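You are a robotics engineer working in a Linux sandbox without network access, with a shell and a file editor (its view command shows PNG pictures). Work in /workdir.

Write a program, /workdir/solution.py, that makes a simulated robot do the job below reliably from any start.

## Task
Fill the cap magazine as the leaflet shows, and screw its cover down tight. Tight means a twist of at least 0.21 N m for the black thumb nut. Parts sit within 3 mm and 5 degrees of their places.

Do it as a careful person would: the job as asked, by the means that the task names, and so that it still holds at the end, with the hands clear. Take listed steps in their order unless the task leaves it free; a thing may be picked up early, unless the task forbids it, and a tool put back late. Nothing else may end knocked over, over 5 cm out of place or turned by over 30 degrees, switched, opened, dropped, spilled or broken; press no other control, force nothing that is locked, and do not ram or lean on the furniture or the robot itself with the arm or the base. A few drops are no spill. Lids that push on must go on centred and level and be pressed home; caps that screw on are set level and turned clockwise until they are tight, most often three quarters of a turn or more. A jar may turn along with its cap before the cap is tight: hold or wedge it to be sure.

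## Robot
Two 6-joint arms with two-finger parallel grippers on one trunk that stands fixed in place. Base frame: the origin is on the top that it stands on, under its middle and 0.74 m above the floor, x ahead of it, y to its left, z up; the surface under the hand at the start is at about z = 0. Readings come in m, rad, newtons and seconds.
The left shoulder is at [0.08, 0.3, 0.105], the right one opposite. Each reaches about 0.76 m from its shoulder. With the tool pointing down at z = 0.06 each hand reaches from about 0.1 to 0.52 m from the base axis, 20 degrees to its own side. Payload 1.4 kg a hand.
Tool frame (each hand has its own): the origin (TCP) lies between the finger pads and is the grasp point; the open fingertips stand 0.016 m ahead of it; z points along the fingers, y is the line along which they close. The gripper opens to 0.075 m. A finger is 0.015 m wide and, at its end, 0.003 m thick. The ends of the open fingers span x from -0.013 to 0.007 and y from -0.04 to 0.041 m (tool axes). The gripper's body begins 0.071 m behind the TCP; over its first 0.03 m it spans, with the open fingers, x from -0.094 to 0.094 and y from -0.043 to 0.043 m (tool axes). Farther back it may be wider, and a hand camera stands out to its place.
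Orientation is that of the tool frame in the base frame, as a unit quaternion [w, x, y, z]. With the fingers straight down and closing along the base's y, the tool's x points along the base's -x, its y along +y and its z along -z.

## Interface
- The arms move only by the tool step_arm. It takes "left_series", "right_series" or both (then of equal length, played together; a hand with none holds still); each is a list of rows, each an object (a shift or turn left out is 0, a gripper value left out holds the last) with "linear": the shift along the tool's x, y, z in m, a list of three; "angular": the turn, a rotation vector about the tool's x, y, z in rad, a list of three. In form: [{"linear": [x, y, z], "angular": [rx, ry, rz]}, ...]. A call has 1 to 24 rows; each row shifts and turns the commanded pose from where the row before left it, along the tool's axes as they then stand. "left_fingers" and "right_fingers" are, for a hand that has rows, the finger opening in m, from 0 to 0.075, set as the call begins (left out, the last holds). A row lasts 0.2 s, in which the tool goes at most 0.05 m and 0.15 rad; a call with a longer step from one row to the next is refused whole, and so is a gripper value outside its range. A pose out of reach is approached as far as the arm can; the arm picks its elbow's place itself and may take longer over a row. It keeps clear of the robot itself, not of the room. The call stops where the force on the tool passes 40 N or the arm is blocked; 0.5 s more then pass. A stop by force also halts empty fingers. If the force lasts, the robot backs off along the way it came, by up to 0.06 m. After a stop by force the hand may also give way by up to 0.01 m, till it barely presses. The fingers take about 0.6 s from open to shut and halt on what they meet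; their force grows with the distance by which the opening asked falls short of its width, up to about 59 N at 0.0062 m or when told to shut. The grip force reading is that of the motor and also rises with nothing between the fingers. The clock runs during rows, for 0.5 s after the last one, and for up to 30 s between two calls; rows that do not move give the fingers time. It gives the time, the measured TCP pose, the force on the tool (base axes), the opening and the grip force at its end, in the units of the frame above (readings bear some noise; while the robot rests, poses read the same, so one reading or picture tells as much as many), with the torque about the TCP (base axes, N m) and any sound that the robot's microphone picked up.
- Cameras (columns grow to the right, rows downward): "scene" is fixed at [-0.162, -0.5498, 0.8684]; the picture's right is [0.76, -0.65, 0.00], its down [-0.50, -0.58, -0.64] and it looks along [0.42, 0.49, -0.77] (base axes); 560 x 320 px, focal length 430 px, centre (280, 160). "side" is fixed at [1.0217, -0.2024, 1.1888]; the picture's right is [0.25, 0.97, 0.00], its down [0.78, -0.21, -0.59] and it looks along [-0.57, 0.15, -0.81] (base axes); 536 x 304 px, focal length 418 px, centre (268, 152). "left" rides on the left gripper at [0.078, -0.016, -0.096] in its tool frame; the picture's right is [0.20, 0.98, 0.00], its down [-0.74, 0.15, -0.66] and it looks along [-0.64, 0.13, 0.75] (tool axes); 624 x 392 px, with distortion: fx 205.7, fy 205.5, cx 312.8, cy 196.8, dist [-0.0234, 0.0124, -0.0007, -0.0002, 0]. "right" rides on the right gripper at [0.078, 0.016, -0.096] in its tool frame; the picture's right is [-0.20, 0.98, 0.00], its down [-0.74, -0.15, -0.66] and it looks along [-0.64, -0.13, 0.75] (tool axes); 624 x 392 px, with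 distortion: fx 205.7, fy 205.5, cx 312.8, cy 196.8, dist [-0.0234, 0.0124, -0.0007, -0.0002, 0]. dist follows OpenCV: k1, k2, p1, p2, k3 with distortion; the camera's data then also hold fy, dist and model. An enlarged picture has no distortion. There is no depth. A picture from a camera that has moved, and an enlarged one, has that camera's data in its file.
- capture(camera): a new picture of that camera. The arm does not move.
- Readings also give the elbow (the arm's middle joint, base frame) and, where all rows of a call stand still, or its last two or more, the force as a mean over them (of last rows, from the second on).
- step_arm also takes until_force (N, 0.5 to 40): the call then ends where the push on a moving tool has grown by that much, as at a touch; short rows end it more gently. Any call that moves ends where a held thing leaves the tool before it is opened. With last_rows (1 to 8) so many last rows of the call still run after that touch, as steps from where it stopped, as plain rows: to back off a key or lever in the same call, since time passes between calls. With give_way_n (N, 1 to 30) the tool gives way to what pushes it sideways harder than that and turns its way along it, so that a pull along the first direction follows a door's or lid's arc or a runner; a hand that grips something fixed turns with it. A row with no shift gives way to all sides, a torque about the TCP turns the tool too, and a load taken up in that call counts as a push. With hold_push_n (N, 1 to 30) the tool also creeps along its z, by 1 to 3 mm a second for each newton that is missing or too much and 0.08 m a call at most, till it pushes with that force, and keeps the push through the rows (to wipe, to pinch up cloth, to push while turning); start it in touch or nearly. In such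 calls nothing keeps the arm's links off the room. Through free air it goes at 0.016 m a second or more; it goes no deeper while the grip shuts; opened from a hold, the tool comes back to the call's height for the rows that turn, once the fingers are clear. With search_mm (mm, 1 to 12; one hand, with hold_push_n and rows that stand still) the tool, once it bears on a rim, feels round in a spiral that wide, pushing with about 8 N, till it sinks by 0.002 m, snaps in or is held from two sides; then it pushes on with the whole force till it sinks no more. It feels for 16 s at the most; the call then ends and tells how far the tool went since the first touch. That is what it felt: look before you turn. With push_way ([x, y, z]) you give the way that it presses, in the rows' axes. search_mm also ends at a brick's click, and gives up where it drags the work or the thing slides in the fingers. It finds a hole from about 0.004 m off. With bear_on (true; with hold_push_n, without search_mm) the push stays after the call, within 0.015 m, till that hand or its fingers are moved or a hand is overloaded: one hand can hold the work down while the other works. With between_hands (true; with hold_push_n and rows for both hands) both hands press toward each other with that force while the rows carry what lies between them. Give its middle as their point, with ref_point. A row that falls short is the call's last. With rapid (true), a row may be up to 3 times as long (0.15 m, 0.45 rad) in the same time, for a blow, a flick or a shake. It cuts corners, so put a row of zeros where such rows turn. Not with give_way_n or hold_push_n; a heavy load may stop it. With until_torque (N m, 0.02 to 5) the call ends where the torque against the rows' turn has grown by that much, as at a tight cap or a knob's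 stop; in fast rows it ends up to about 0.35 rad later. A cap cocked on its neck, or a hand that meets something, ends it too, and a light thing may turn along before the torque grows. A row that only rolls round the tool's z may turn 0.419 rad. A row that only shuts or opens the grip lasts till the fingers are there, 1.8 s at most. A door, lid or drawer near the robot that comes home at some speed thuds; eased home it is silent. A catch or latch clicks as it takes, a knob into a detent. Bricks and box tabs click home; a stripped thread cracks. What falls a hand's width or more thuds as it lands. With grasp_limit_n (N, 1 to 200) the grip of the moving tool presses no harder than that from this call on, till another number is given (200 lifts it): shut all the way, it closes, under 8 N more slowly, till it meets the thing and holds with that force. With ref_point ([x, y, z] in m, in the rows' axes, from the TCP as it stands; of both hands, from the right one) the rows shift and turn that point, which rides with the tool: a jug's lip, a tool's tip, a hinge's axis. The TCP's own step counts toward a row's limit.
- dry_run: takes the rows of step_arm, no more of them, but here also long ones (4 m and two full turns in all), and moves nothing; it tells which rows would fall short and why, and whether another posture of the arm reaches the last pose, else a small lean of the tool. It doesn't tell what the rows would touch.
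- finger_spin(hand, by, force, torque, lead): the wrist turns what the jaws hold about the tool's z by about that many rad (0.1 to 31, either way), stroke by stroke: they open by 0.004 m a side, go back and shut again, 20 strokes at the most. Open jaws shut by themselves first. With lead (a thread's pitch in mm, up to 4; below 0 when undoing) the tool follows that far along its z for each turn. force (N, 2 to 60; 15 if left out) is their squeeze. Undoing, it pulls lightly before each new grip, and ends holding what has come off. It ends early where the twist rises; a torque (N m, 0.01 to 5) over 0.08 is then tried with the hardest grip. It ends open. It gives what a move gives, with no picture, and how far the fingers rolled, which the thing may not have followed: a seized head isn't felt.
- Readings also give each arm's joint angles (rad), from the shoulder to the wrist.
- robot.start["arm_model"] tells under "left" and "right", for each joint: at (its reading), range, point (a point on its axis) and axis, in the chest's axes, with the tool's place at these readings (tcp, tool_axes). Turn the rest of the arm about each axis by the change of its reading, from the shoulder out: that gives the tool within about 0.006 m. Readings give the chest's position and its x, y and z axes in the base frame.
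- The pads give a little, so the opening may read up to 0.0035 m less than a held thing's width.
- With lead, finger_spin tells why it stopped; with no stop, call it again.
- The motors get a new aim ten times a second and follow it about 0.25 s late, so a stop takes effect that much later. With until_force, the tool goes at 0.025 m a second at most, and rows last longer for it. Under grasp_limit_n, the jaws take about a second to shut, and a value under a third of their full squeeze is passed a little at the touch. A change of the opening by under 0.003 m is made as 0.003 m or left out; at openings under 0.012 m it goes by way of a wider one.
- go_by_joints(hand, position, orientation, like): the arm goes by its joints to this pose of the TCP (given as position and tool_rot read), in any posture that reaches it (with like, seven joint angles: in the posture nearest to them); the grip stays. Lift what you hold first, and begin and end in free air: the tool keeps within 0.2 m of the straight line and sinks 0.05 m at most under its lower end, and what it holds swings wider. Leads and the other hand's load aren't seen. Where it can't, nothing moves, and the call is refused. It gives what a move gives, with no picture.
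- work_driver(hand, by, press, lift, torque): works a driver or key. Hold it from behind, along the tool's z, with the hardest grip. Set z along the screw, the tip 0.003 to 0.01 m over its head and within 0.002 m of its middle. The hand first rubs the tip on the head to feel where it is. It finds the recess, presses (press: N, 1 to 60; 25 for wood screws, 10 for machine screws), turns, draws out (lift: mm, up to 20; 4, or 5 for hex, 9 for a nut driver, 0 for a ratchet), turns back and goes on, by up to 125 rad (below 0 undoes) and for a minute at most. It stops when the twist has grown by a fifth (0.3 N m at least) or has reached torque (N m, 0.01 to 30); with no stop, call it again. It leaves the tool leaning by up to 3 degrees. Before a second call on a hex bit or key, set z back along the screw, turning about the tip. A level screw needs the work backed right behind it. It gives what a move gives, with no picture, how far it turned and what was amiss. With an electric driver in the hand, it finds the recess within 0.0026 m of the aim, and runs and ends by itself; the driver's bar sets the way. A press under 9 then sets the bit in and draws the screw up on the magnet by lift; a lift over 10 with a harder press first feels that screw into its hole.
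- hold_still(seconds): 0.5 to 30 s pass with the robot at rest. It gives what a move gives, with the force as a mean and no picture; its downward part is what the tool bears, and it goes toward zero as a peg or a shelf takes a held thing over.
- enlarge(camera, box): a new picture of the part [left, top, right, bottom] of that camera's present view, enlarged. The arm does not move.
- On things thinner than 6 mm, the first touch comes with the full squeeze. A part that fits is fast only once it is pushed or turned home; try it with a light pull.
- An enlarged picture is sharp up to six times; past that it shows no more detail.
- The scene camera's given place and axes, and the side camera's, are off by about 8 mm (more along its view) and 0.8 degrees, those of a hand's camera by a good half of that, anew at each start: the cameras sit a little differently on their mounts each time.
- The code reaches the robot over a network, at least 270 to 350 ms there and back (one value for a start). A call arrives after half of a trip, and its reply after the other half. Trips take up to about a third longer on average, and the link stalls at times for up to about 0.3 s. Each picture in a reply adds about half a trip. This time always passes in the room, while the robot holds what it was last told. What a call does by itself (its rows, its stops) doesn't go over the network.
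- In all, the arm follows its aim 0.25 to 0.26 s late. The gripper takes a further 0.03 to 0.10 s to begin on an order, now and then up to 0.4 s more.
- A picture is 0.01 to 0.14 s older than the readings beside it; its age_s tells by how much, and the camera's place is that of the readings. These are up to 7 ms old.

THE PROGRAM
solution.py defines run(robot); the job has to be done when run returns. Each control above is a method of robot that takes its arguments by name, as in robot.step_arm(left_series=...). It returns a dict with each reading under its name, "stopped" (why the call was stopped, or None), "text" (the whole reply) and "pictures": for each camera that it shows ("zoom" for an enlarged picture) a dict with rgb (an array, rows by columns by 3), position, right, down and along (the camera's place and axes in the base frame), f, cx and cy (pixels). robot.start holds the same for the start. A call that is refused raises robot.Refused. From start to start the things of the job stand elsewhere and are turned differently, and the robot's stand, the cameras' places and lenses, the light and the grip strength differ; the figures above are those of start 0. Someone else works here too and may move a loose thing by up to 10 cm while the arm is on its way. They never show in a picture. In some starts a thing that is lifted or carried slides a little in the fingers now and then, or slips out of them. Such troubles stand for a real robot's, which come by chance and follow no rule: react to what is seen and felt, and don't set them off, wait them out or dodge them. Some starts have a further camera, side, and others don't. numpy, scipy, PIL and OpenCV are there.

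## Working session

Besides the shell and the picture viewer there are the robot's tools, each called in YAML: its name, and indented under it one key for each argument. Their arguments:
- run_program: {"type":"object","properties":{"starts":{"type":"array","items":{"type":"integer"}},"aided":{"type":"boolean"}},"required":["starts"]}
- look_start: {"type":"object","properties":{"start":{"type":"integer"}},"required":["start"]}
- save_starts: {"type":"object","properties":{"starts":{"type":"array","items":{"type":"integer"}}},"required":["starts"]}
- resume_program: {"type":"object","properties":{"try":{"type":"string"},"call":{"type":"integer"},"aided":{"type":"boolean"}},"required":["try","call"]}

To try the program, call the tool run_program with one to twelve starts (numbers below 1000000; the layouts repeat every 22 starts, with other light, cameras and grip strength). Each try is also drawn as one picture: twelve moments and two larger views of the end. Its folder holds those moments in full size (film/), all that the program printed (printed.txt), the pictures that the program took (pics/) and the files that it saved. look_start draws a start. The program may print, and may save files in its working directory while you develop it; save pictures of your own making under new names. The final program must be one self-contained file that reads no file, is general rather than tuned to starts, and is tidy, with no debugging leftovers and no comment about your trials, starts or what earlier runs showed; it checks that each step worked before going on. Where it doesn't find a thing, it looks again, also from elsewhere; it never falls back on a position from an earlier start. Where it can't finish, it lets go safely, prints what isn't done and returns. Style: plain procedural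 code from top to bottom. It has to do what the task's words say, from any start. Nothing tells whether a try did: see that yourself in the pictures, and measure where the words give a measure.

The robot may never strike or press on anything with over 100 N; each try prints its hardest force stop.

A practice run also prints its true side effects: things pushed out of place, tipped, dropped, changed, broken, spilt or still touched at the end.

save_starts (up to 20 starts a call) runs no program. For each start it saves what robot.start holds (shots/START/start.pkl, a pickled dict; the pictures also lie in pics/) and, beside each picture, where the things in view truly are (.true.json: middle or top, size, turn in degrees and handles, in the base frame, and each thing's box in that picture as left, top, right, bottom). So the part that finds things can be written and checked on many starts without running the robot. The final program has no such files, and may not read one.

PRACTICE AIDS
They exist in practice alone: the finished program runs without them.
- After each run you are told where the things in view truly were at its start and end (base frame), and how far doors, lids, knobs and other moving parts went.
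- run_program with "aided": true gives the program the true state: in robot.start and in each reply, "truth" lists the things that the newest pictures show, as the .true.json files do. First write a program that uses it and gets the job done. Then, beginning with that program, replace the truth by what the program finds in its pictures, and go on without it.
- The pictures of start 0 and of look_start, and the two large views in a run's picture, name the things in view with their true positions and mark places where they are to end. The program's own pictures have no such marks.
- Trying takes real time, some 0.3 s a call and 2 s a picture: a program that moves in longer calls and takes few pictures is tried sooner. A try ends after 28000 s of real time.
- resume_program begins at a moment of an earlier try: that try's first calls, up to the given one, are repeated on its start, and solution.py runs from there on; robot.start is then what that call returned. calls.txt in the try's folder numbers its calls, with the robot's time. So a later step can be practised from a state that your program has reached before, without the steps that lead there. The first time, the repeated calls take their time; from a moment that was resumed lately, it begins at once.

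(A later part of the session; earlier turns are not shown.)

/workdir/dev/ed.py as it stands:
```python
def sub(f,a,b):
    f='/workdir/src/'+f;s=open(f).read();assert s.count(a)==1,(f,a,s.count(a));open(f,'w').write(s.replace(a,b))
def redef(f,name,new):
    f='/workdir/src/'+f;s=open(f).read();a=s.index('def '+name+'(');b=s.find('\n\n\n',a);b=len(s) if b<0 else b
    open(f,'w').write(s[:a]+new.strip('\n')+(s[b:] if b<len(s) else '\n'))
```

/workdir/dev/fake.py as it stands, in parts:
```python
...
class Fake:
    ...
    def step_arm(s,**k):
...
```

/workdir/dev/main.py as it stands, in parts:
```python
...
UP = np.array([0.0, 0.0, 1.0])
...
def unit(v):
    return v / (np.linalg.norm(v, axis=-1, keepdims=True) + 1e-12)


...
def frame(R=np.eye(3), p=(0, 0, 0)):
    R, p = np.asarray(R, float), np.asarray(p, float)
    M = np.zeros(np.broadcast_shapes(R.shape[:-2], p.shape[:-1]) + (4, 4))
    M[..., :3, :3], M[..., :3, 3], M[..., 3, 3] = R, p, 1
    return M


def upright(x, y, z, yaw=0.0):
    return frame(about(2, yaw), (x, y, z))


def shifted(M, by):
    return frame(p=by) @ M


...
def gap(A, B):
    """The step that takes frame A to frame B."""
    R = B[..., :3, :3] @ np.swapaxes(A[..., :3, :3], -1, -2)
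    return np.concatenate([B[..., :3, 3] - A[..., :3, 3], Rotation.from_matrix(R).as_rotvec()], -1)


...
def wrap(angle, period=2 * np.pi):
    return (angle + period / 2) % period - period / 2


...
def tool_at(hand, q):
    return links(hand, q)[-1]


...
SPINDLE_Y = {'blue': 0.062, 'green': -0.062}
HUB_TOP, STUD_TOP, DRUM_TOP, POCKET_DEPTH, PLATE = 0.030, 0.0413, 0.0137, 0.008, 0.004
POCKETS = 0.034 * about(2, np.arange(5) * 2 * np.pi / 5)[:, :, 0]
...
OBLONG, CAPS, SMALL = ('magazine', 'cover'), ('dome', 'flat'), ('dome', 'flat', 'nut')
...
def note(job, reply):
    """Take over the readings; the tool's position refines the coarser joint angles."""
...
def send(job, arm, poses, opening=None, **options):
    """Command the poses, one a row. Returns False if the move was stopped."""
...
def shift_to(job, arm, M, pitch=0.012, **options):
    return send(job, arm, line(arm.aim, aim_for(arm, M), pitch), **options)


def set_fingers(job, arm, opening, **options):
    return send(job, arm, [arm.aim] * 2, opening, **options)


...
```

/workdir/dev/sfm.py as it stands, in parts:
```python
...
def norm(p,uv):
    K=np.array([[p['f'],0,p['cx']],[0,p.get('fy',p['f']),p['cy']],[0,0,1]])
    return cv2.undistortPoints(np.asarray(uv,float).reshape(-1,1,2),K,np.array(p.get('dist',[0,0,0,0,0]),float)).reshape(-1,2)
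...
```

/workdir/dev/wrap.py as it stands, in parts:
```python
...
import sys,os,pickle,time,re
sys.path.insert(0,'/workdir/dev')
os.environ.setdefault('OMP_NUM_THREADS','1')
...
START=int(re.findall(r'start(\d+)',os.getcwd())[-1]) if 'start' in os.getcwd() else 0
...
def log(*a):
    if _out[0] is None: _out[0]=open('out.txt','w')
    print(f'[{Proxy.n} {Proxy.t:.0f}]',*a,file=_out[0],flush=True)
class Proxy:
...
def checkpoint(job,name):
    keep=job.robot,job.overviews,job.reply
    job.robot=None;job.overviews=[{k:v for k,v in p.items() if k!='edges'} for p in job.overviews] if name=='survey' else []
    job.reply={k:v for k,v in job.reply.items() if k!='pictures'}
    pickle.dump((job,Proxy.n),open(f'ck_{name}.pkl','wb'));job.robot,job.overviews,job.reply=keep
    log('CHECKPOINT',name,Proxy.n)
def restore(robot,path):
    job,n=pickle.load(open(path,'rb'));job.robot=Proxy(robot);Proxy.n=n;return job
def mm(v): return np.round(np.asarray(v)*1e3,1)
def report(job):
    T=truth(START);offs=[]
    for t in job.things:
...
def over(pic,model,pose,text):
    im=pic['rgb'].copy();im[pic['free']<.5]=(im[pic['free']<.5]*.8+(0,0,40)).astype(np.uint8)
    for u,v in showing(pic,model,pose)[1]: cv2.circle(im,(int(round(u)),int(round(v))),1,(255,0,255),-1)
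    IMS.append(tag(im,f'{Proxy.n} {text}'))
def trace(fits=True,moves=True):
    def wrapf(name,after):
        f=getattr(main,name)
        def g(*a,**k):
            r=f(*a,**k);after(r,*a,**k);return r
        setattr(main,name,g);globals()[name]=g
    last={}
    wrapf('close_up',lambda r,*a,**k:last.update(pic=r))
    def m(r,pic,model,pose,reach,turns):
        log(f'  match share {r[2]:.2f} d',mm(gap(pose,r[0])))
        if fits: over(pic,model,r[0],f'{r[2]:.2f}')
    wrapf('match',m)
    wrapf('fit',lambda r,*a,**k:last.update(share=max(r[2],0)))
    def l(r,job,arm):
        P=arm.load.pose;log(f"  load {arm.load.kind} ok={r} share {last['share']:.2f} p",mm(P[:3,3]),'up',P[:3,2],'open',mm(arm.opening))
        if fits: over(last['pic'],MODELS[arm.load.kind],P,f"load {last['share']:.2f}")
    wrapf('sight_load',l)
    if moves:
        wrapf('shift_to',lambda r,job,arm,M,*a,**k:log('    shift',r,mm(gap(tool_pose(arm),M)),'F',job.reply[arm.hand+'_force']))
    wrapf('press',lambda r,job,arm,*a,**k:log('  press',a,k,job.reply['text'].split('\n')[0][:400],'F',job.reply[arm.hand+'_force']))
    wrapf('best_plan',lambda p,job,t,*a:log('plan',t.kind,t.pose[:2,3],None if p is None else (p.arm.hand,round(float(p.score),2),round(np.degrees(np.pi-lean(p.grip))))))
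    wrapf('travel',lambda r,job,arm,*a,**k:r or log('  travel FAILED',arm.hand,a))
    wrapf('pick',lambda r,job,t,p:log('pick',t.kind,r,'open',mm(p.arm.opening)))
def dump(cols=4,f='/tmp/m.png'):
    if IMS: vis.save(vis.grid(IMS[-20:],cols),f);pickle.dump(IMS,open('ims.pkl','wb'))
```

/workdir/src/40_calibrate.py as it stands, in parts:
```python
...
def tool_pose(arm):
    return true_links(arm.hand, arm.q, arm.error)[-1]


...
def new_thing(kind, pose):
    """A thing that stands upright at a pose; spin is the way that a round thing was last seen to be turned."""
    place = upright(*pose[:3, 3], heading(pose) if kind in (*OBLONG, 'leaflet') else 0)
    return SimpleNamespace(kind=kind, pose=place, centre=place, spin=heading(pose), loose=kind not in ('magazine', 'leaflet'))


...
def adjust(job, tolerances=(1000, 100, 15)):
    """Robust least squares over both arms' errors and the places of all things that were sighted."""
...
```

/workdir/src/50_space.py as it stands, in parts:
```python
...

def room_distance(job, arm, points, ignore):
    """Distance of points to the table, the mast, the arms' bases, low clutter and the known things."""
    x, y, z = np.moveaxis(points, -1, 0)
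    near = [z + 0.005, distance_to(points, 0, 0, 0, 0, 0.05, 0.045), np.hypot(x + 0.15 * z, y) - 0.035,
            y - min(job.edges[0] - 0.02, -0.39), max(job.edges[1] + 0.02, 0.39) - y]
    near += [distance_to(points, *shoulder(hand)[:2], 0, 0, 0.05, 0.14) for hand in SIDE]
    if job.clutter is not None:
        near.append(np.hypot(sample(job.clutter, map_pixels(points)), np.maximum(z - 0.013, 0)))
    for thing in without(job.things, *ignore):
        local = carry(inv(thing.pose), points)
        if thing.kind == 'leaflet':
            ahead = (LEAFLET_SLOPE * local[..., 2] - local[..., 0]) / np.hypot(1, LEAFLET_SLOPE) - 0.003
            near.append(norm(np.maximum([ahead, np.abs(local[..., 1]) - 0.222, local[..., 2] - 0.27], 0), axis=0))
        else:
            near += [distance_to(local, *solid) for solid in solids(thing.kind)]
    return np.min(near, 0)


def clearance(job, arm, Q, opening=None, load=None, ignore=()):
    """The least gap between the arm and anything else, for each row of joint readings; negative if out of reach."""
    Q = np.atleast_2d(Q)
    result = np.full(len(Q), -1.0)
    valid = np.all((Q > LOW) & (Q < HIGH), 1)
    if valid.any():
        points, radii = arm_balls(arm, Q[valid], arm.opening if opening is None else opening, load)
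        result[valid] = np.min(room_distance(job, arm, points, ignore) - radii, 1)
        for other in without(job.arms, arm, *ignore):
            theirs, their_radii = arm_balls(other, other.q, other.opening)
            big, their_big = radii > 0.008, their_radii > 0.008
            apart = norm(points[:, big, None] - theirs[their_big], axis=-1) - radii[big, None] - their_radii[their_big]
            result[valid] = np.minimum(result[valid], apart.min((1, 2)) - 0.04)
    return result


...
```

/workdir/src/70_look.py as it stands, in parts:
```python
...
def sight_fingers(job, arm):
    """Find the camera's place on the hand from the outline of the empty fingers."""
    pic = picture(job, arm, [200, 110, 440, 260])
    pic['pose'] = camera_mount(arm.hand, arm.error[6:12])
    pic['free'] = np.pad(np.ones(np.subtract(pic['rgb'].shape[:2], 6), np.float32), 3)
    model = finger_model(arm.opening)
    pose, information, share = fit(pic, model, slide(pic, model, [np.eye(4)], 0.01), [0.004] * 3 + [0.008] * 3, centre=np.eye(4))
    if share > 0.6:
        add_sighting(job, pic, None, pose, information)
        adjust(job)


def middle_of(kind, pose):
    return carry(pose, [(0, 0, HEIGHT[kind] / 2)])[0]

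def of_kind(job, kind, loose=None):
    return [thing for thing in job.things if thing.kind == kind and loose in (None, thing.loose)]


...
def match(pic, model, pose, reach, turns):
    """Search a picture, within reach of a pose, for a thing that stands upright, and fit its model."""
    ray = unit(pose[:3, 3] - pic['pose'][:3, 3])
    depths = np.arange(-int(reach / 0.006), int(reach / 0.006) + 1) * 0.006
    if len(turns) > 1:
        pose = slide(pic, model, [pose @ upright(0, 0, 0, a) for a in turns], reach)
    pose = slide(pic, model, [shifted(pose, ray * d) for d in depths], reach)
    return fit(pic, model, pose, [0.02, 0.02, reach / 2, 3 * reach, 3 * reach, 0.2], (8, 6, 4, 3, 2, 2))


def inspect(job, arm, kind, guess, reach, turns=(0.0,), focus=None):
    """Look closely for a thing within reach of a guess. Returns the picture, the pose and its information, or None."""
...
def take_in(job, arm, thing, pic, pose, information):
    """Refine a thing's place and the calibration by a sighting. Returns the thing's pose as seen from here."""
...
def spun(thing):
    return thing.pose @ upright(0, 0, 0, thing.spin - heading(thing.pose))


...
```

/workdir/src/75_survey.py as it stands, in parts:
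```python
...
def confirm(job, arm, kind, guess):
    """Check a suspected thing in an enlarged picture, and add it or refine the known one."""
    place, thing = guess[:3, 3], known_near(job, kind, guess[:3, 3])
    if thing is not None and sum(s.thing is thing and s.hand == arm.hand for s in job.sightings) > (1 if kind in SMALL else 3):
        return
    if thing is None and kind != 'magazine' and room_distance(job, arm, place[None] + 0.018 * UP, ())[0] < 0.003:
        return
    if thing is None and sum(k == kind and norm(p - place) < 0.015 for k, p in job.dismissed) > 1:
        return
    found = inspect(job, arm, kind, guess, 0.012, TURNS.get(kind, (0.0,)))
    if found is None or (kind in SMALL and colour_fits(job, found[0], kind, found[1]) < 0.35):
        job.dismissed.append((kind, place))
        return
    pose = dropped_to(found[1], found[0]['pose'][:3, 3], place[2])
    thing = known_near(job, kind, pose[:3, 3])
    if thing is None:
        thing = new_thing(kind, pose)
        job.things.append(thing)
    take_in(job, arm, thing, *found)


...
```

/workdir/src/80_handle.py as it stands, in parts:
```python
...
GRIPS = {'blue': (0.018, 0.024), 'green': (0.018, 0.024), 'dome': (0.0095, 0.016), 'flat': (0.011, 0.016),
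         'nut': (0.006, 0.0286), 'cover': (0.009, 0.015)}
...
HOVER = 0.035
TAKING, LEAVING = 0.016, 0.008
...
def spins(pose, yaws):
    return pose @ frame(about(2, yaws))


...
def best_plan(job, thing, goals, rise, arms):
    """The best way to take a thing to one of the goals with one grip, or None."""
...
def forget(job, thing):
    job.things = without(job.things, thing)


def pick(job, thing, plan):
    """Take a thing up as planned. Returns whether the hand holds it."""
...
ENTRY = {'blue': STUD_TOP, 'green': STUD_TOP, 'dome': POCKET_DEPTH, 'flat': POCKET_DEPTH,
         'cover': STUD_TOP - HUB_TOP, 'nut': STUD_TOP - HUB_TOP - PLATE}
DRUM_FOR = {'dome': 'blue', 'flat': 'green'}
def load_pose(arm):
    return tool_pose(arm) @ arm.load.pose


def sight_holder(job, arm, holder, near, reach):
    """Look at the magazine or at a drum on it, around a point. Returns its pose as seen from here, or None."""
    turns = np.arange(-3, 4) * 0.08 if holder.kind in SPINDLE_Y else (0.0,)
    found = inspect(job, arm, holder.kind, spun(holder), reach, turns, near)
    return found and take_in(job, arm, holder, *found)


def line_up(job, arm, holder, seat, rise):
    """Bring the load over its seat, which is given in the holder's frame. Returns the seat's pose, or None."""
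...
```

```bash
cd /workdir && cut -c1-330 runs/013_start0/out.txt | grep -v -E '^(left_|right_|chest|t:)'
```

```text
[249 0] plan blue [0.197 0.226] ('left', 0.7, 16)
[252 219]   match share 0.87 d [-0.4 -0.6  1.2  1.   2.3  0.4]
[253 221]     shift True [-0.3  0.6 -0.3  1.   1.7  0.5] F [-0.6, 0.8, 1.9]
[254 221]   match share 0.88 d [-0.3  0.2  0.1  0.9  1.5  1.4]
[255 223]     shift True [0.1 1.1 1.  2.  2.1 2.5] F [0.1, 1.9, 3.1]
[256 224]     shift True [-0.6 -0.7  0.8 -0.4  1.2 -1.8] F [-0.3, -0.4, -0.3]
[257 225]     shift True [ 0.5 -0.4 -0.2  1.5  3.8  1.3] F [0.6, -1.0, -0.7]
[259 228]     shift True [  1.4  -1.    3.   -9.1 -14.3   2.7] F [-0.4, 0.6, -3.2]
[260 228]   load blue ok=True share 0.86 p [ 4.9  0.2 34.6] up [-0.279 -0.    -0.96 ] open 22.9
[260 228] pick blue True open 22.9
[262 231]   match share 0.61 d [ 3.   0.1 -0.4  1.8  3.   2. ]
[263 231]   load blue ok=True share 0.88 p [ 5.   0.2 34.6] up [-0.278 -0.001 -0.96 ] open 22.9
[264 233]     shift True [  1.2  -1.2   0.8 -15.1  -3.6  -3.1] F [1.3, -1.4, 0.6]
[265 234]     shift True [ 0.8 -0.1  1.  -1.6 -4.5  0.8] F [3.1, -5.8, 1.2]
[266 235]     shift True [ 0.5 -0.4  1.  -4.4 -2.7  2.3] F [0.7, 0.1, -2.3]
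[267 236]     shift True [-0.2  0.2 -0.7  7.1  6.8  1.9] F [0.5, -0.9, -0.8]
[268 236]   match share 1.00 d [  0.    1.1   0.4  -3.5   5.1 -59.6]
[269 236]   load blue ok=True share 0.88 p [ 4.9  0.2 34.6] up [-0.279 -0.001 -0.96 ] open 22.9
[270 238]     shift True [ 0.5 -0.2 -1.4  7.8  2.8 -1.1] F [-1.6, 1.8, -1.5]
[271 240]     shift True [ 0.4  1.3 -0.8  0.8  0.5  4.7] F [3.2, -3.0, 0.5]
[272 241]     shift True [-0.6  0.1 -0.2  1.1 -1.2  1.7] F [0.4, -1.4, -1.2]
[272 241] lined [ 0.6 -0.1 45.5 -1.1  1.2 -1.7]
[273 242]     shift True [ 0.4  0.2  0.1 -2.2 -4.9 -2. ] F [-2.8, 3.6, -3.5]
[273 242] above spindle [-0.5 -0.1 32.8  2.2  4.9  2. ]
[274 261]   press (8,) {'search_mm': 4} t: 261.4 F [0.0, -0.1, 7.5]
[274 261] t: 261.4
left joints allow a turn about the tool's z of: [2.618, -1.571]
the left tool went since the first touch: [0.0003, -0.0002, -0.0017]
[274 261] after [  1.6  -2.   -2.9 -25.4 -69.2  11.4]
[275 261]   load blue ok=True share 0.85 p [ 7.1  0.3 32.5] up [-0.349 -0.006 -0.937] open 22.9
[277 265]     shift True [  5.7  -3.6  16.7 -22.2 -46.4  11.8] F [-1.1, 0.7, -1.3]
[278 265]   match share 0.85 d [-0.4 -0.6 -0.5 -2.   2.4 14.7]
[278 265] seen [-0.4 -0.6 -0.5 -2.   2.4 14.7]
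[278 265] plan green [ 0.145 -0.065] ('right', 0.71, 16)
[281 276]   match share 0.83 d [-0.7  0.1  0.2 -2.5  0.5  4.7]
[282 278]     shift True [ 0.3 -0.9 -1.9 -1.4  3.8 -2.3] F [0.8, 0.4, 1.6]
[283 279]     shift True [ 0.8  0.1  1.1 -1.2 -5.2 -2. ] F [-0.8, -0.4, 0.4]
[284 280]     shift True [ 0.7  0.2  1.2  1.7  1.4 -3. ] F [0.3, -3.3, -0.3]
[285 281]     shift True [-0.1  0.9  1.2  4.3 -1.7 -0.1] F [0.6, 0.0, -0.3]
[286 281]   match share 0.82 d [ 0.8 -0.6  0.2  0.2 -0.2 -6. ]
[287 283]     shift True [-1.  -0.8 -1.9 -2.6  0.7  3.4] F [0.3, 1.0, 2.8]
[288 284]     shift True [-0.4 -0.2 -0.2 -1.9  0.8  1.9] F [0.3, 0.1, 1.1]
[290 287]     shift True [ 1.3  2.9  6.5 13.  -5.2  0.7] F [-0.6, -0.9, -4.4]
[291 287]   load green ok=True share 0.87 p [ 5.3  0.  33.9] up [-0.275 -0.    -0.962] open 23.2
[291 287] pick green True open 23.2
[293 291]   match share 0.84 d [-0.2 -0.6 -0.6  3.1  1.  -2.3]
[294 291]   load green ok=True share 0.89 p [ 5.3  0.  33.8] up [-0.274 -0.001 -0.962] open 23.2
[295 294]     shift True [ 1.1 -0.5  0.1  2.8  1.3 -4.7] F [-3.2, -3.7, -3.0]
[296 295]     shift True [-1.1  1.8  1.   3.6 -2.2  5. ] F [-1.4, -1.2, -1.0]
[297 296]     shift True [-1.3  0.6  0.9  2.1 -1.3  3. ] F [-1.4, -1.7, -1.5]
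[298 297]     shift True [-0.9 -0.1  0.7  1.4 -1.4  3. ] F [0.2, -1.4, -2.8]
[299 297]   match share 0.93 d [-1.1  0.6 -0.3  6.7  2.4  5.2]
[300 297]   load green ok=True share 0.88 p [ 5.3 -0.  33.8] up [-0.274  0.001 -0.962] open 23.2
[301 299]     shift True [-0.2 -0.8  0.7  3.8  0.8  1.4] F [0.1, 0.3, -1.2]
[302 300]     shift True [ 0.9 -1.4 -0.1 -4.5  0.4 -2.6] F [-2.5, -3.9, -4.0]
[303 301]     shift True [ 0.3 -0.8 -0.3 -5.4  0.  -2.1] F [2.0, 1.0, -0.5]
[304 302]     shift True [ 0.6  0.4 -0.1  0.9 -0.1 -1.3] F [0.1, -0.7, -2.0]
[304 302] lined [-0.6 -0.4 45.4 -0.9  0.1  1.3]
[305 303]     shift True [-0.1  1.8 -1.7  0.4  2.1 -0.6] F [1.7, 4.0, 1.1]
[306 304]     shift True [ 0.3  0.5 -0.3  1.7 -1.3  1.2] F [-3.9, -3.0, -3.4]
[306 304] above spindle [-0.4 -0.5 33.3 -1.7  1.3 -1.2]
[307 324]   press (8,) {'search_mm': 4} t: 324.2 F [0.0, 1.0, 10.9]
[307 324] t: 324.2
right joints allow a turn about the tool's z of: [1.92, -2.443]
the right tool went since the first touch: [0.0004, 0.0003, -0.0015]
[307 324] after [  2.5  -0.   -1.9  18.3 -33.   -3.5]
[308 324]   load green ok=True share 0.73 p [ 6.5 -0.1 32.3] up [-0.31   0.003 -0.951] open 22.9
[310 328]     shift True [  1.1   1.9  18.2  15.1 -23.2  -0.4] F [-2.1, -2.1, -1.4]
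[311 328]   match share 0.85 d [ 1.3 -0.8 -0.  -2.3  1.7 21. ]
[311 328] seen [ 1.3 -0.8 -0.  -2.3  1.7 21. ]
[311 328] CHECKPOINT drums 311
```

View /tmp/m.png

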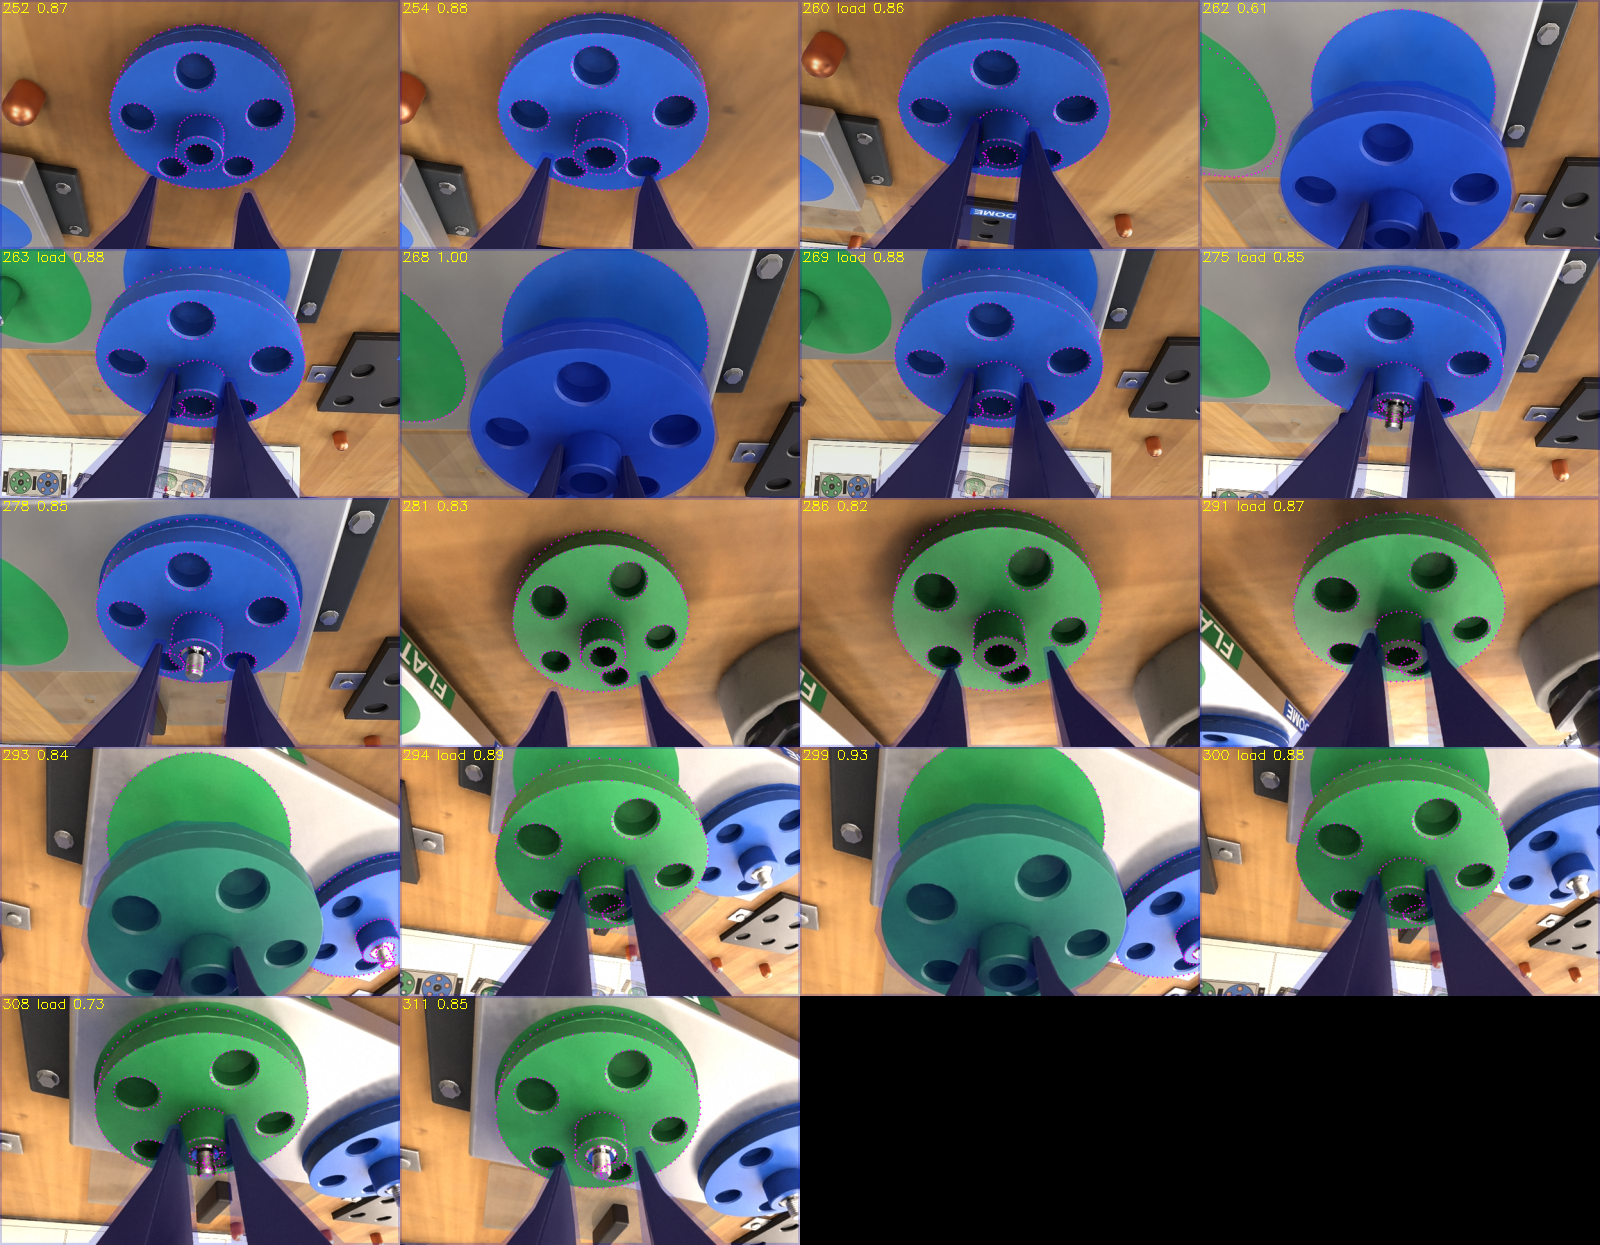

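```bash
cd /workdir && cat > /tmp/e.py <<'EOF'
import sys;sys.path.insert(0,'/workdir/dev')
from ed import *
sub('40_calibrate.py',"loose=kind not in ('magazine', 'leaflet'))","loose=kind not in ('magazine', 'leaflet'),\n                           holder=None, seat=None)")
sub('70_look.py',"    adjust(job)\n    seen =","    adjust(job)\n    for part in job.things:\n        if part.holder is thing:\n            part.pose = spun(thing) @ part.seat\n    seen =")
sub('70_look.py',"3 * reach, 3 * reach, 0.2]","3 * reach, 3 * reach, 0.2 if len(turns) > 1 else 0.03]")
sub('50_space.py','"""Distance of points to the table, the mast, the arms\' bases, low clutter and the known things."""','"""Distance of points to the table\'s sides, the mast, the arms\' bases, low clutter and the known things."""')
sub('50_space.py',"near = [z + 0.005, distance_to","near = [distance_to")
sub('50_space.py',"np.min(room_distance(job, arm, points, ignore) - radii, 1)","np.min(np.minimum(room_distance(job, points, ignore), points[..., 2] + 0.005) - radii, 1)")
sub('50_space.py',"def room_distance(job, arm, points, ignore):","def room_distance(job, points, ignore=()):")
sub('75_survey.py',"room_distance(job, arm, place[None] + 0.018 * UP, ())[0]","room_distance(job, place[None] + 0.015 * UP)[0]")
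redef('80_handle.py','settle','''
def settle(job, arm, M, tolerance=0.001):
    """Go to a pose, and correct what the soft joints leave over."""
    for _ in range(4):
        if norm(gap(tool_pose(arm), M) * (1, 1, 0.6, 0.1, 0.1, 0.1)) < tolerance:
            break
        if not shift_to(job, arm, M):
            return False
    return True
''')
redef('80_handle.py','press','''
def ease_off(job, arm):
    """Take the push off what the hand bears on."""
    start = tool_pose(arm)[2, 3]
    for _ in range(8):
        if job.reply[arm.hand + '_force'][2] < 3 or tool_pose(arm)[2, 3] > start + 0.002:
            break
        send(job, arm, [shifted(arm.aim, 0.003 * UP)])


def press(job, arm, force, **options):
    """Push straight down with a steady force, then ease off."""
    way = (-arm.aim[2, :3]).tolist()
    note(job, job.robot.step_arm(**{arm.hand + '_series': [{'linear': [0, 0, 0]}] * 6}, hold_push_n=force, push_way=way, **options))
    ease_off(job, arm)
    arm.aim = tool_at(arm.hand, arm.q)
''')
open('/workdir/src/80_handle.py','a').write('''

def push_home(job, arm, goal):
    """Lower the load into its seat; where it bears on a rim, feel for the hole. Returns whether it went home."""
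    forces = [8, 14, 22]
    for _ in range(16):
        before = load_pose(arm)[2, 3] - goal[2, 3]
        step = min(0.009, before + 0.004)
        shift_to(job, arm, shifted(tool_pose(arm), -step * UP), 0.004)
        height = load_pose(arm)[2, 3] - goal[2, 3]
        if height < 0.001:
            return True
        if before - height < 0.35 * step:
            if not forces:
                break
            press(job, arm, forces.pop(0), search_mm=4)
            if load_pose(arm)[2, 3] - goal[2, 3] < 0.001:
                return True
    return False


def let_go(job, arm):
    ease_off(job, arm)
    set_fingers(job, arm, GRIPS[arm.load.kind][1] + LEAVING)
    arm.load = None
    shift_to(job, arm, shifted(tool_pose(arm), HOVER * UP))


def seats_for(job, kind):
    """What a kind goes onto, and the free seats in that holder's frame."""
    magazine = of_kind(job, 'magazine')[0]
    if kind in SPINDLE_Y:
        return magazine, spins(upright(0, SPINDLE_Y[kind], 0, np.pi), np.arange(5) * 2 * np.pi / 5)
    if kind == 'cover':
        return magazine, spins(upright(0, 0, HUB_TOP), [0, np.pi])
    if kind == 'nut':
        holder, places = magazine, np.array([(0, y, HUB_TOP + PLATE) for y in SPINDLE_Y.values()])
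    else:
        holder, places = of_kind(job, DRUM_FOR[kind], False)[0], POCKETS + (DRUM_TOP - POCKET_DEPTH) * UP
    taken = [thing.seat[:3, 3] for thing in of_kind(job, kind, False)]
    return holder, frame(p=[place for place in places if all(norm(place - other) > 0.01 for other in taken)])


def check_seated(job, arm, kind, holder, seat):
    """See that a part which was let go sits in its seat, and count it as placed if so."""
    part = new_thing(kind, spun(holder) @ seat)
    part.loose, part.holder, part.seat = False, holder, seat
    job.things.append(part)
    pose = sight_holder(job, arm, holder, None, 0.005)
    goal = (spun(holder) if pose is None else pose) @ seat
    found = inspect(job, arm, kind, goal, 0.006, (0.0,) if kind in SMALL else np.arange(-2, 3) * 0.05)
    if found is None or norm(np.cross(found[1][:3, 3] - goal[:3, 3], unit(goal[:3, 3] - found[0]['pose'][:3, 3]))) > 0.002:
        forget(job, part)
        return False
    if kind in SPINDLE_Y:
        part.holder = None
        take_in(job, arm, part, *found)
    return True


def place(job, arm, holder, seat, rise):
    """Put the load into a seat and let go. Returns whether it sits there."""
    kind = arm.load.kind
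    for _ in range(3):
        goal = line_up(job, arm, holder, seat, rise)
        if goal is None:
            break
        if push_home(job, arm, goal):
            let_go(job, arm)
            return check_seated(job, arm, kind, holder, seat)
        shift_to(job, arm, shifted(goal, rise * UP) @ inv(arm.load.pose))
    return False
''')
EOF
python3 /tmp/e.py && python3 dev/build.py
python3 - <<'EOF'
s=open('/workdir/dev/wrap.py').read()
s=s.replace("job.reply['text'].split('\\n')[0][:400],","[l for l in job.reply['text'].split('\\n') if 'touch' in l],")
s=s.replace("def dump(","""    wrapf('push_home',lambda r,job,arm,goal:log('push_home',r,mm(gap(goal,load_pose(arm))),'F',job.reply[arm.hand+'_force']))
    wrapf('line_up',lambda r,job,arm,*a:log('line_up',None if r is None else mm(gap(r,load_pose(arm)))))
    wrapf('check_seated',lambda r,job,arm,kind,*a:log('SEATED',kind,r))
def dump(""")
s=s.replace("Proxy.n=n;return job","Proxy.n=n\n    for t in job.things+[s.thing for s in job.sightings if s.thing is not None]:\n        for k in('holder','seat'): t.__dict__.setdefault(k,None)\n    return job")
open('/workdir/dev/wrap.py','w').write(s)
EOF
cat > solution.py <<'EOF'
import sys;sys.path.insert(0,'/workdir/dev')
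import wrap;wrap.trace()
from wrap import *
def run(robot):
  job=restore(robot,f'/workdir/runs/011_start{START}/ck_survey.pkl')
  try:
    for k,kind in enumerate(['blue','green']+['dome']*5+['flat']*5+['cover']):
        t=of_kind(job,kind,True)[0];holder,seats=seats_for(job,kind)
        plan=best_plan(job,t,spun(holder)@seats,max(HOVER,ENTRY[kind]+.02),job.arms);seat=inv(spun(holder))@plan.goal
        if not pick(job,t,plan) or not place(job,plan.arm,holder,seat,plan.rise): print('failed',k);return
        checkpoint(job,f'{k}')
  finally: dump()
EOF
```

```text
(no output)
```

resume_program:
  try: "011_start0"
  call: 249

```text
start 0: the program ran to its end; ended at 477 s after 215 calls; force stops 0; side effects: none; picture: runs/014_start0/film.png
truly, at the start (base frame, m): blue drum middle [0.191, 0.221, 0.015], turned 70.0 degrees; domed weld cap middle [0.518, 0.323, 0.011], turned 180.0 degrees; domed weld cap middle [0.525, 0.225, 0.011], turned -154.0 degrees; domed weld cap middle [0.198, 0.128, 0.011], turned 166.0 degrees; domed weld cap middle [0.361, 0.38, 0.011], turned -142.0 degrees; domed weld cap middle [0.528, 0.076, 0.011], turned -11.0 degrees; green drum middle [0.135, -0.068, 0.015], turned -99.0 degrees; flat weld cap middle [0.286, -0.199, 0.011], turned 97.0 degrees; flat weld cap middle [0.377, -0.412, 0.011], turned -137.0 degrees; flat weld cap middle [0.524, -0.354, 0.011], turned 76.0 degrees; flat weld cap middle [0.149, -0.183, 0.011], turned -4.0 degrees; clear magazine cover middle [0.443, 0.005, 0.013], turned -89.0 degrees; black thumb nut middle [0.237, -0.383, 0.008], turned 175.0 degrees; black thumb nut middle [0.291, -0.269, 0.008], turned 102.0 degrees; leaflet middle [0.654, -0.025, 0.133],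 turned -90.0 degrees
truly, at the end (base frame, m): blue drum middle [0.3, 0.062, 0.045], turned 54.0 degrees; domed weld cap middle [0.289, 0.095, 0.046], turned 141.0 degrees; domed weld cap middle [0.327, 0.042, 0.046], turned 161.0 degrees; domed weld cap middle [0.289, 0.03, 0.046], turned 173.0 degrees; domed weld cap middle [0.327, 0.083, 0.046], turned 164.0 degrees; domed weld cap middle [0.265, 0.062, 0.046], turned -32.0 degrees; green drum middle [0.3, -0.062, 0.045], turned -162.0 degrees; flat weld cap middle [0.286, -0.199, 0.011], turned 97.0 degrees; flat weld cap middle [0.377, -0.412, 0.011], turned -137.0 degrees; flat weld cap middle [0.524, -0.354, 0.011], turned 76.0 degrees; flat weld cap middle [0.149, -0.183, 0.011], turned -4.0 degrees; clear magazine cover middle [0.443, 0.005, 0.013], turned -89.0 degrees; black thumb nut middle [0.237, -0.383, 0.008], turned 175.0 degrees; black thumb nut middle [0.291, -0.269, 0.008], turned 102.0 degrees; leaflet middle [0.654, -0.025, 0.133], turned -90.0 degrees
failed 6
```

```bash
cd /workdir && cut -c1-200 runs/014_start0/out.txt | grep -v shift | tail -75; echo; tail -32 runs/014_start0/out.txt | cut -c1-200 | grep -B8 push_home
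```

```text
[316 299] CHECKPOINT 1 316
[316 299] plan dome [0.54  0.084] ('left', 0.2, 23)
[320 311]   match share 0.98 d [ -4.1   0.6   0.2  -9.5 -22.6   7.6]
[325 316]   match share 0.92 d [ -0.6  -0.1   0.4  -4.6 -11.2   6.3]
[332 325]   load dome ok=True share 0.91 p [ 5.4  0.4 28.3] up [-0.392 -0.009 -0.92 ] open 13.6
[332 325] pick dome True open 13.6
[334 328]   match share 0.84 d [-0.7 -1.1 -0.1  3.5  4.1 -3. ]
[335 328]   load dome ok=True share 0.81 p [ 5.2  0.4 28.9] up [-0.401 -0.01  -0.916] open 13.6
[337 330]   match share 0.87 d [-0.9 -0.8 -0.3  3.4  1.1 -1.9]
[338 330]   load dome ok=True share 0.97 p [ 5.5  0.4 28.1] up [-0.388 -0.012 -0.922] open 13.6
[341 335] line_up [ 0.6 -0.4 11.6 -1.6 -1.  -2.3]
[343 338] push_home True [ 0.5 -0.4 -1.6 -3.8 -4.6 -2.9] F [2.3, -1.9, 2.7]
[346 340]   match share 0.84 d [-0.1  0.4  0.   2.2  4.3  5.2]
[347 340]   match share 0.66 d [  1.2  -1.   -2.3  12.2 -14.7   2.5]
[347 340] SEATED dome True
[347 340] CHECKPOINT 2 347
[347 340] plan dome [0.534 0.235] ('left', 0.22, 16)
[349 345]   match share 0.94 d [ -1.5   1.4  -0.3   2.9 -17.4   0.5]
[354 350]   match share 0.96 d [ -0.3  -0.9   0.6   0.5 -11.9   2.1]
[359 356]   load dome ok=True share 0.96 p [ 2.1  0.2 25.6] up [-0.277  0.009 -0.961] open 14.3
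[359 356] pick dome True open 14.3
[361 359]   match share 0.85 d [-1.  -0.3  0.1  2.2  3.6 -4.6]
[362 359]   load dome ok=True share 0.91 p [ 1.9  0.3 25.9] up [-0.284 -0.007 -0.959] open 14.3
[367 365]   match share 0.81 d [ 0.1  1.  -0.1 -0.2  3.1  3. ]
[368 365]   load dome ok=True share 0.86 p [ 1.8  0.3 26.2] up [-0.296 -0.001 -0.955] open 14.3
[370 368] line_up [-0.3  0.2 11.2 -1.2  1.3 -0.6]
[372 371] push_home True [  1.7  -1.6  -1.4 -13.5 -11.1  -1. ] F [-0.4, 1.3, 2.4]
[375 374]   match share 0.87 d [-0.7  0.3 -0.1  0.7  2.9 -2.8]
[376 374]   match share 0.63 d [ 0.9 -0.5 -1.5  9.  -3.5  0. ]
[376 374] SEATED dome True
[376 374] CHECKPOINT 3 376
[376 374] plan dome [0.206 0.133] ('left', 0.24, 8)
[378 378]   match share 1.00 d [-0.6 -1.   0.5 -2.7 -5.5 -6. ]
[383 383]   match share 0.96 d [ 0.1  0.1  0.3 -0.3 -4.9 -0.6]
[388 389]   load dome ok=True share 1.00 p [ 1.3  0.2 25.1] up [-0.151  0.002 -0.989] open 14.3
[388 389] pick dome True open 14.3
[390 392]   match share 0.88 d [ 0.7  1.2  0.2 -2.9  4.1  1.3]
[391 392]   load dome ok=True share 0.98 p [ 0.7  0.4 26.3] up [-0.163 -0.019 -0.986] open 14.3
[396 397]   match share 0.90 d [-0.9 -0.3  0.1 -4.9  2.8 -7.2]
[397 397]   load dome ok=True share 0.96 p [ 0.5  0.5 26.6] up [-0.172 -0.015 -0.985] open 14.3
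[400 401] line_up [-0.4  0.2 11.5 -2.6 -1.7 -5.3]
[402 404] push_home True [ 1.  -1.8 -1.5 -8.4 -7.8 -5.6] F [4.3, -1.9, 2.1]
[405 407]   match share 0.84 d [-0.5 -0.  -0.1 -2.   0.9 -3.2]
[406 407]   match share 0.62 d [ 0.  -0.8 -0.5  3.6  0.6 -0.7]
[406 407] SEATED dome True
[406 407] CHECKPOINT 4 406
[406 407] plan dome [0.367 0.39 ] ('left', 0.24, 8)
[408 412]   match share 1.00 d [ -2.   -0.4   1.4  14.8 -23.2   1.2]
[413 417]   match share 0.99 d [ -0.1  -0.8   0.7  11.7 -20.2   5.8]
[420 425]   load dome ok=True share 0.96 p [ 2.1  0.3 25.1] up [-0.15  -0.002 -0.989] open 13.9
[420 425] pick dome True open 13.9
[422 429]   match share 0.86 d [-0.7  0.1  0.1  2.3  0.8  5.1]
[423 429]   load dome ok=True share 0.85 p [ 1.7  0.5 25.8] up [-0.154 -0.011 -0.988] open 13.9
[428 434]   match share 0.92 d [ 0.4  0.8  0.6  2.4 -0.3  7.8]
[429 434]   load dome ok=True share 0.89 p [ 1.6  0.5 26. ] up [-0.166 -0.011 -0.986] open 13.9
[431 438] line_up [-0.3  0.3 12.8 -0.6 -0.6  0.3]
[433 440] push_home True [  1.5  -0.6  -1.8  -9.6 -13.2   0.8] F [0.3, -0.1, 0.6]
[436 443]   match share 0.85 d [ 0.2  0.6 -0.   1.   1.6 -2.4]
[437 443]   match share 0.55 d [ 1.6 -0.3 -2.3  6.7 -0.9 -0.2]
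[437 443] SEATED dome True
[437 443] CHECKPOINT 5 437
[437 443] plan dome [0.525 0.335] ('left', 0.23, 16)
[439 448]   match share 0.99 d [ -1.   -0.9  -0.1  -0.6 -18.3   1. ]
[443 452]   match share 0.95 d [  0.4  -2.1   0.6  -1.7 -10.3   6.4]
[447 457]   load dome ok=True share 0.98 p [ 4.1  0.6 26.8] up [-0.272 -0.002 -0.962] open 13.6
[447 457] pick dome True open 13.6
[449 460]   match share 0.82 d [-0.4 -0.4 -0.3  1.3 -4.5 -9.8]
[450 460]   load dome ok=True share 0.95 p [ 4.   0.8 27. ] up [-0.276 -0.027 -0.961] open 13.6
[453 464]   match share 0.80 d [ 0.7  0.4 -0.5 -2.  -1.6 10.1]
[454 464]   load dome ok=True share 1.00 p [ 4.3  0.7 26.6] up [-0.274 -0.017 -0.962] open 13.6
[458 469] line_up [ 0.2 -0.1 13.8 -3.8 -7.6 -1.3]
[460 472] push_home True [  0.5  -0.3  -0.1 -13.1 -16.5  -1.3] F [0.1, 0.6, 0.6]
[463 475]   match share 0.76 d [-0.6 -0.3 -0.3 -3.2  0.  12.3]
[464 475]   match share 0.53 d [ 0.1  0.7 -0.   2.7  2.2 -0.2]
[464 475] SEATED dome False

[454 464]   load dome ok=True share 1.00 p [ 4.3  0.7 26.6] up [-0.274 -0.017 -0.962] open 13.6
[455 466]     shift True [-0.3 -0.8  2.8 -6.2 -3.6 -6.3] F [-1.9, 0.2, -1.4]
[456 467]     shift True [-0.5  0.7  1.6 -1.1 -1.9 -0.5] F [2.5, -1.5, 0.7]
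[457 468]     shift True [-0.6 -0.7  1.2 -2.9 -3.1 -0.1] F [0.3, -0.9, -0.1]
[458 469]     shift True [ 0.  -0.  -1.8  3.8  7.6  1.3] F [-0.9, -0.8, -0.9]
[458 469] line_up [ 0.2 -0.1 13.8 -3.8 -7.6 -1.3]
[459 471]     shift True [ 0.8 -0.6 -2.1  1.   1.1  0.2] F [-0.1, 0.5, 0.6]
[460 472]     shift True [-0.9  0.6 -2.   8.3  7.9 -0.3] F [0.1, 0.6, 0.6]
[460 472] push_home True [  0.5  -0.3  -0.1 -13.1 -16.5  -1.3] F [0.1, 0.6, 0.6]
```

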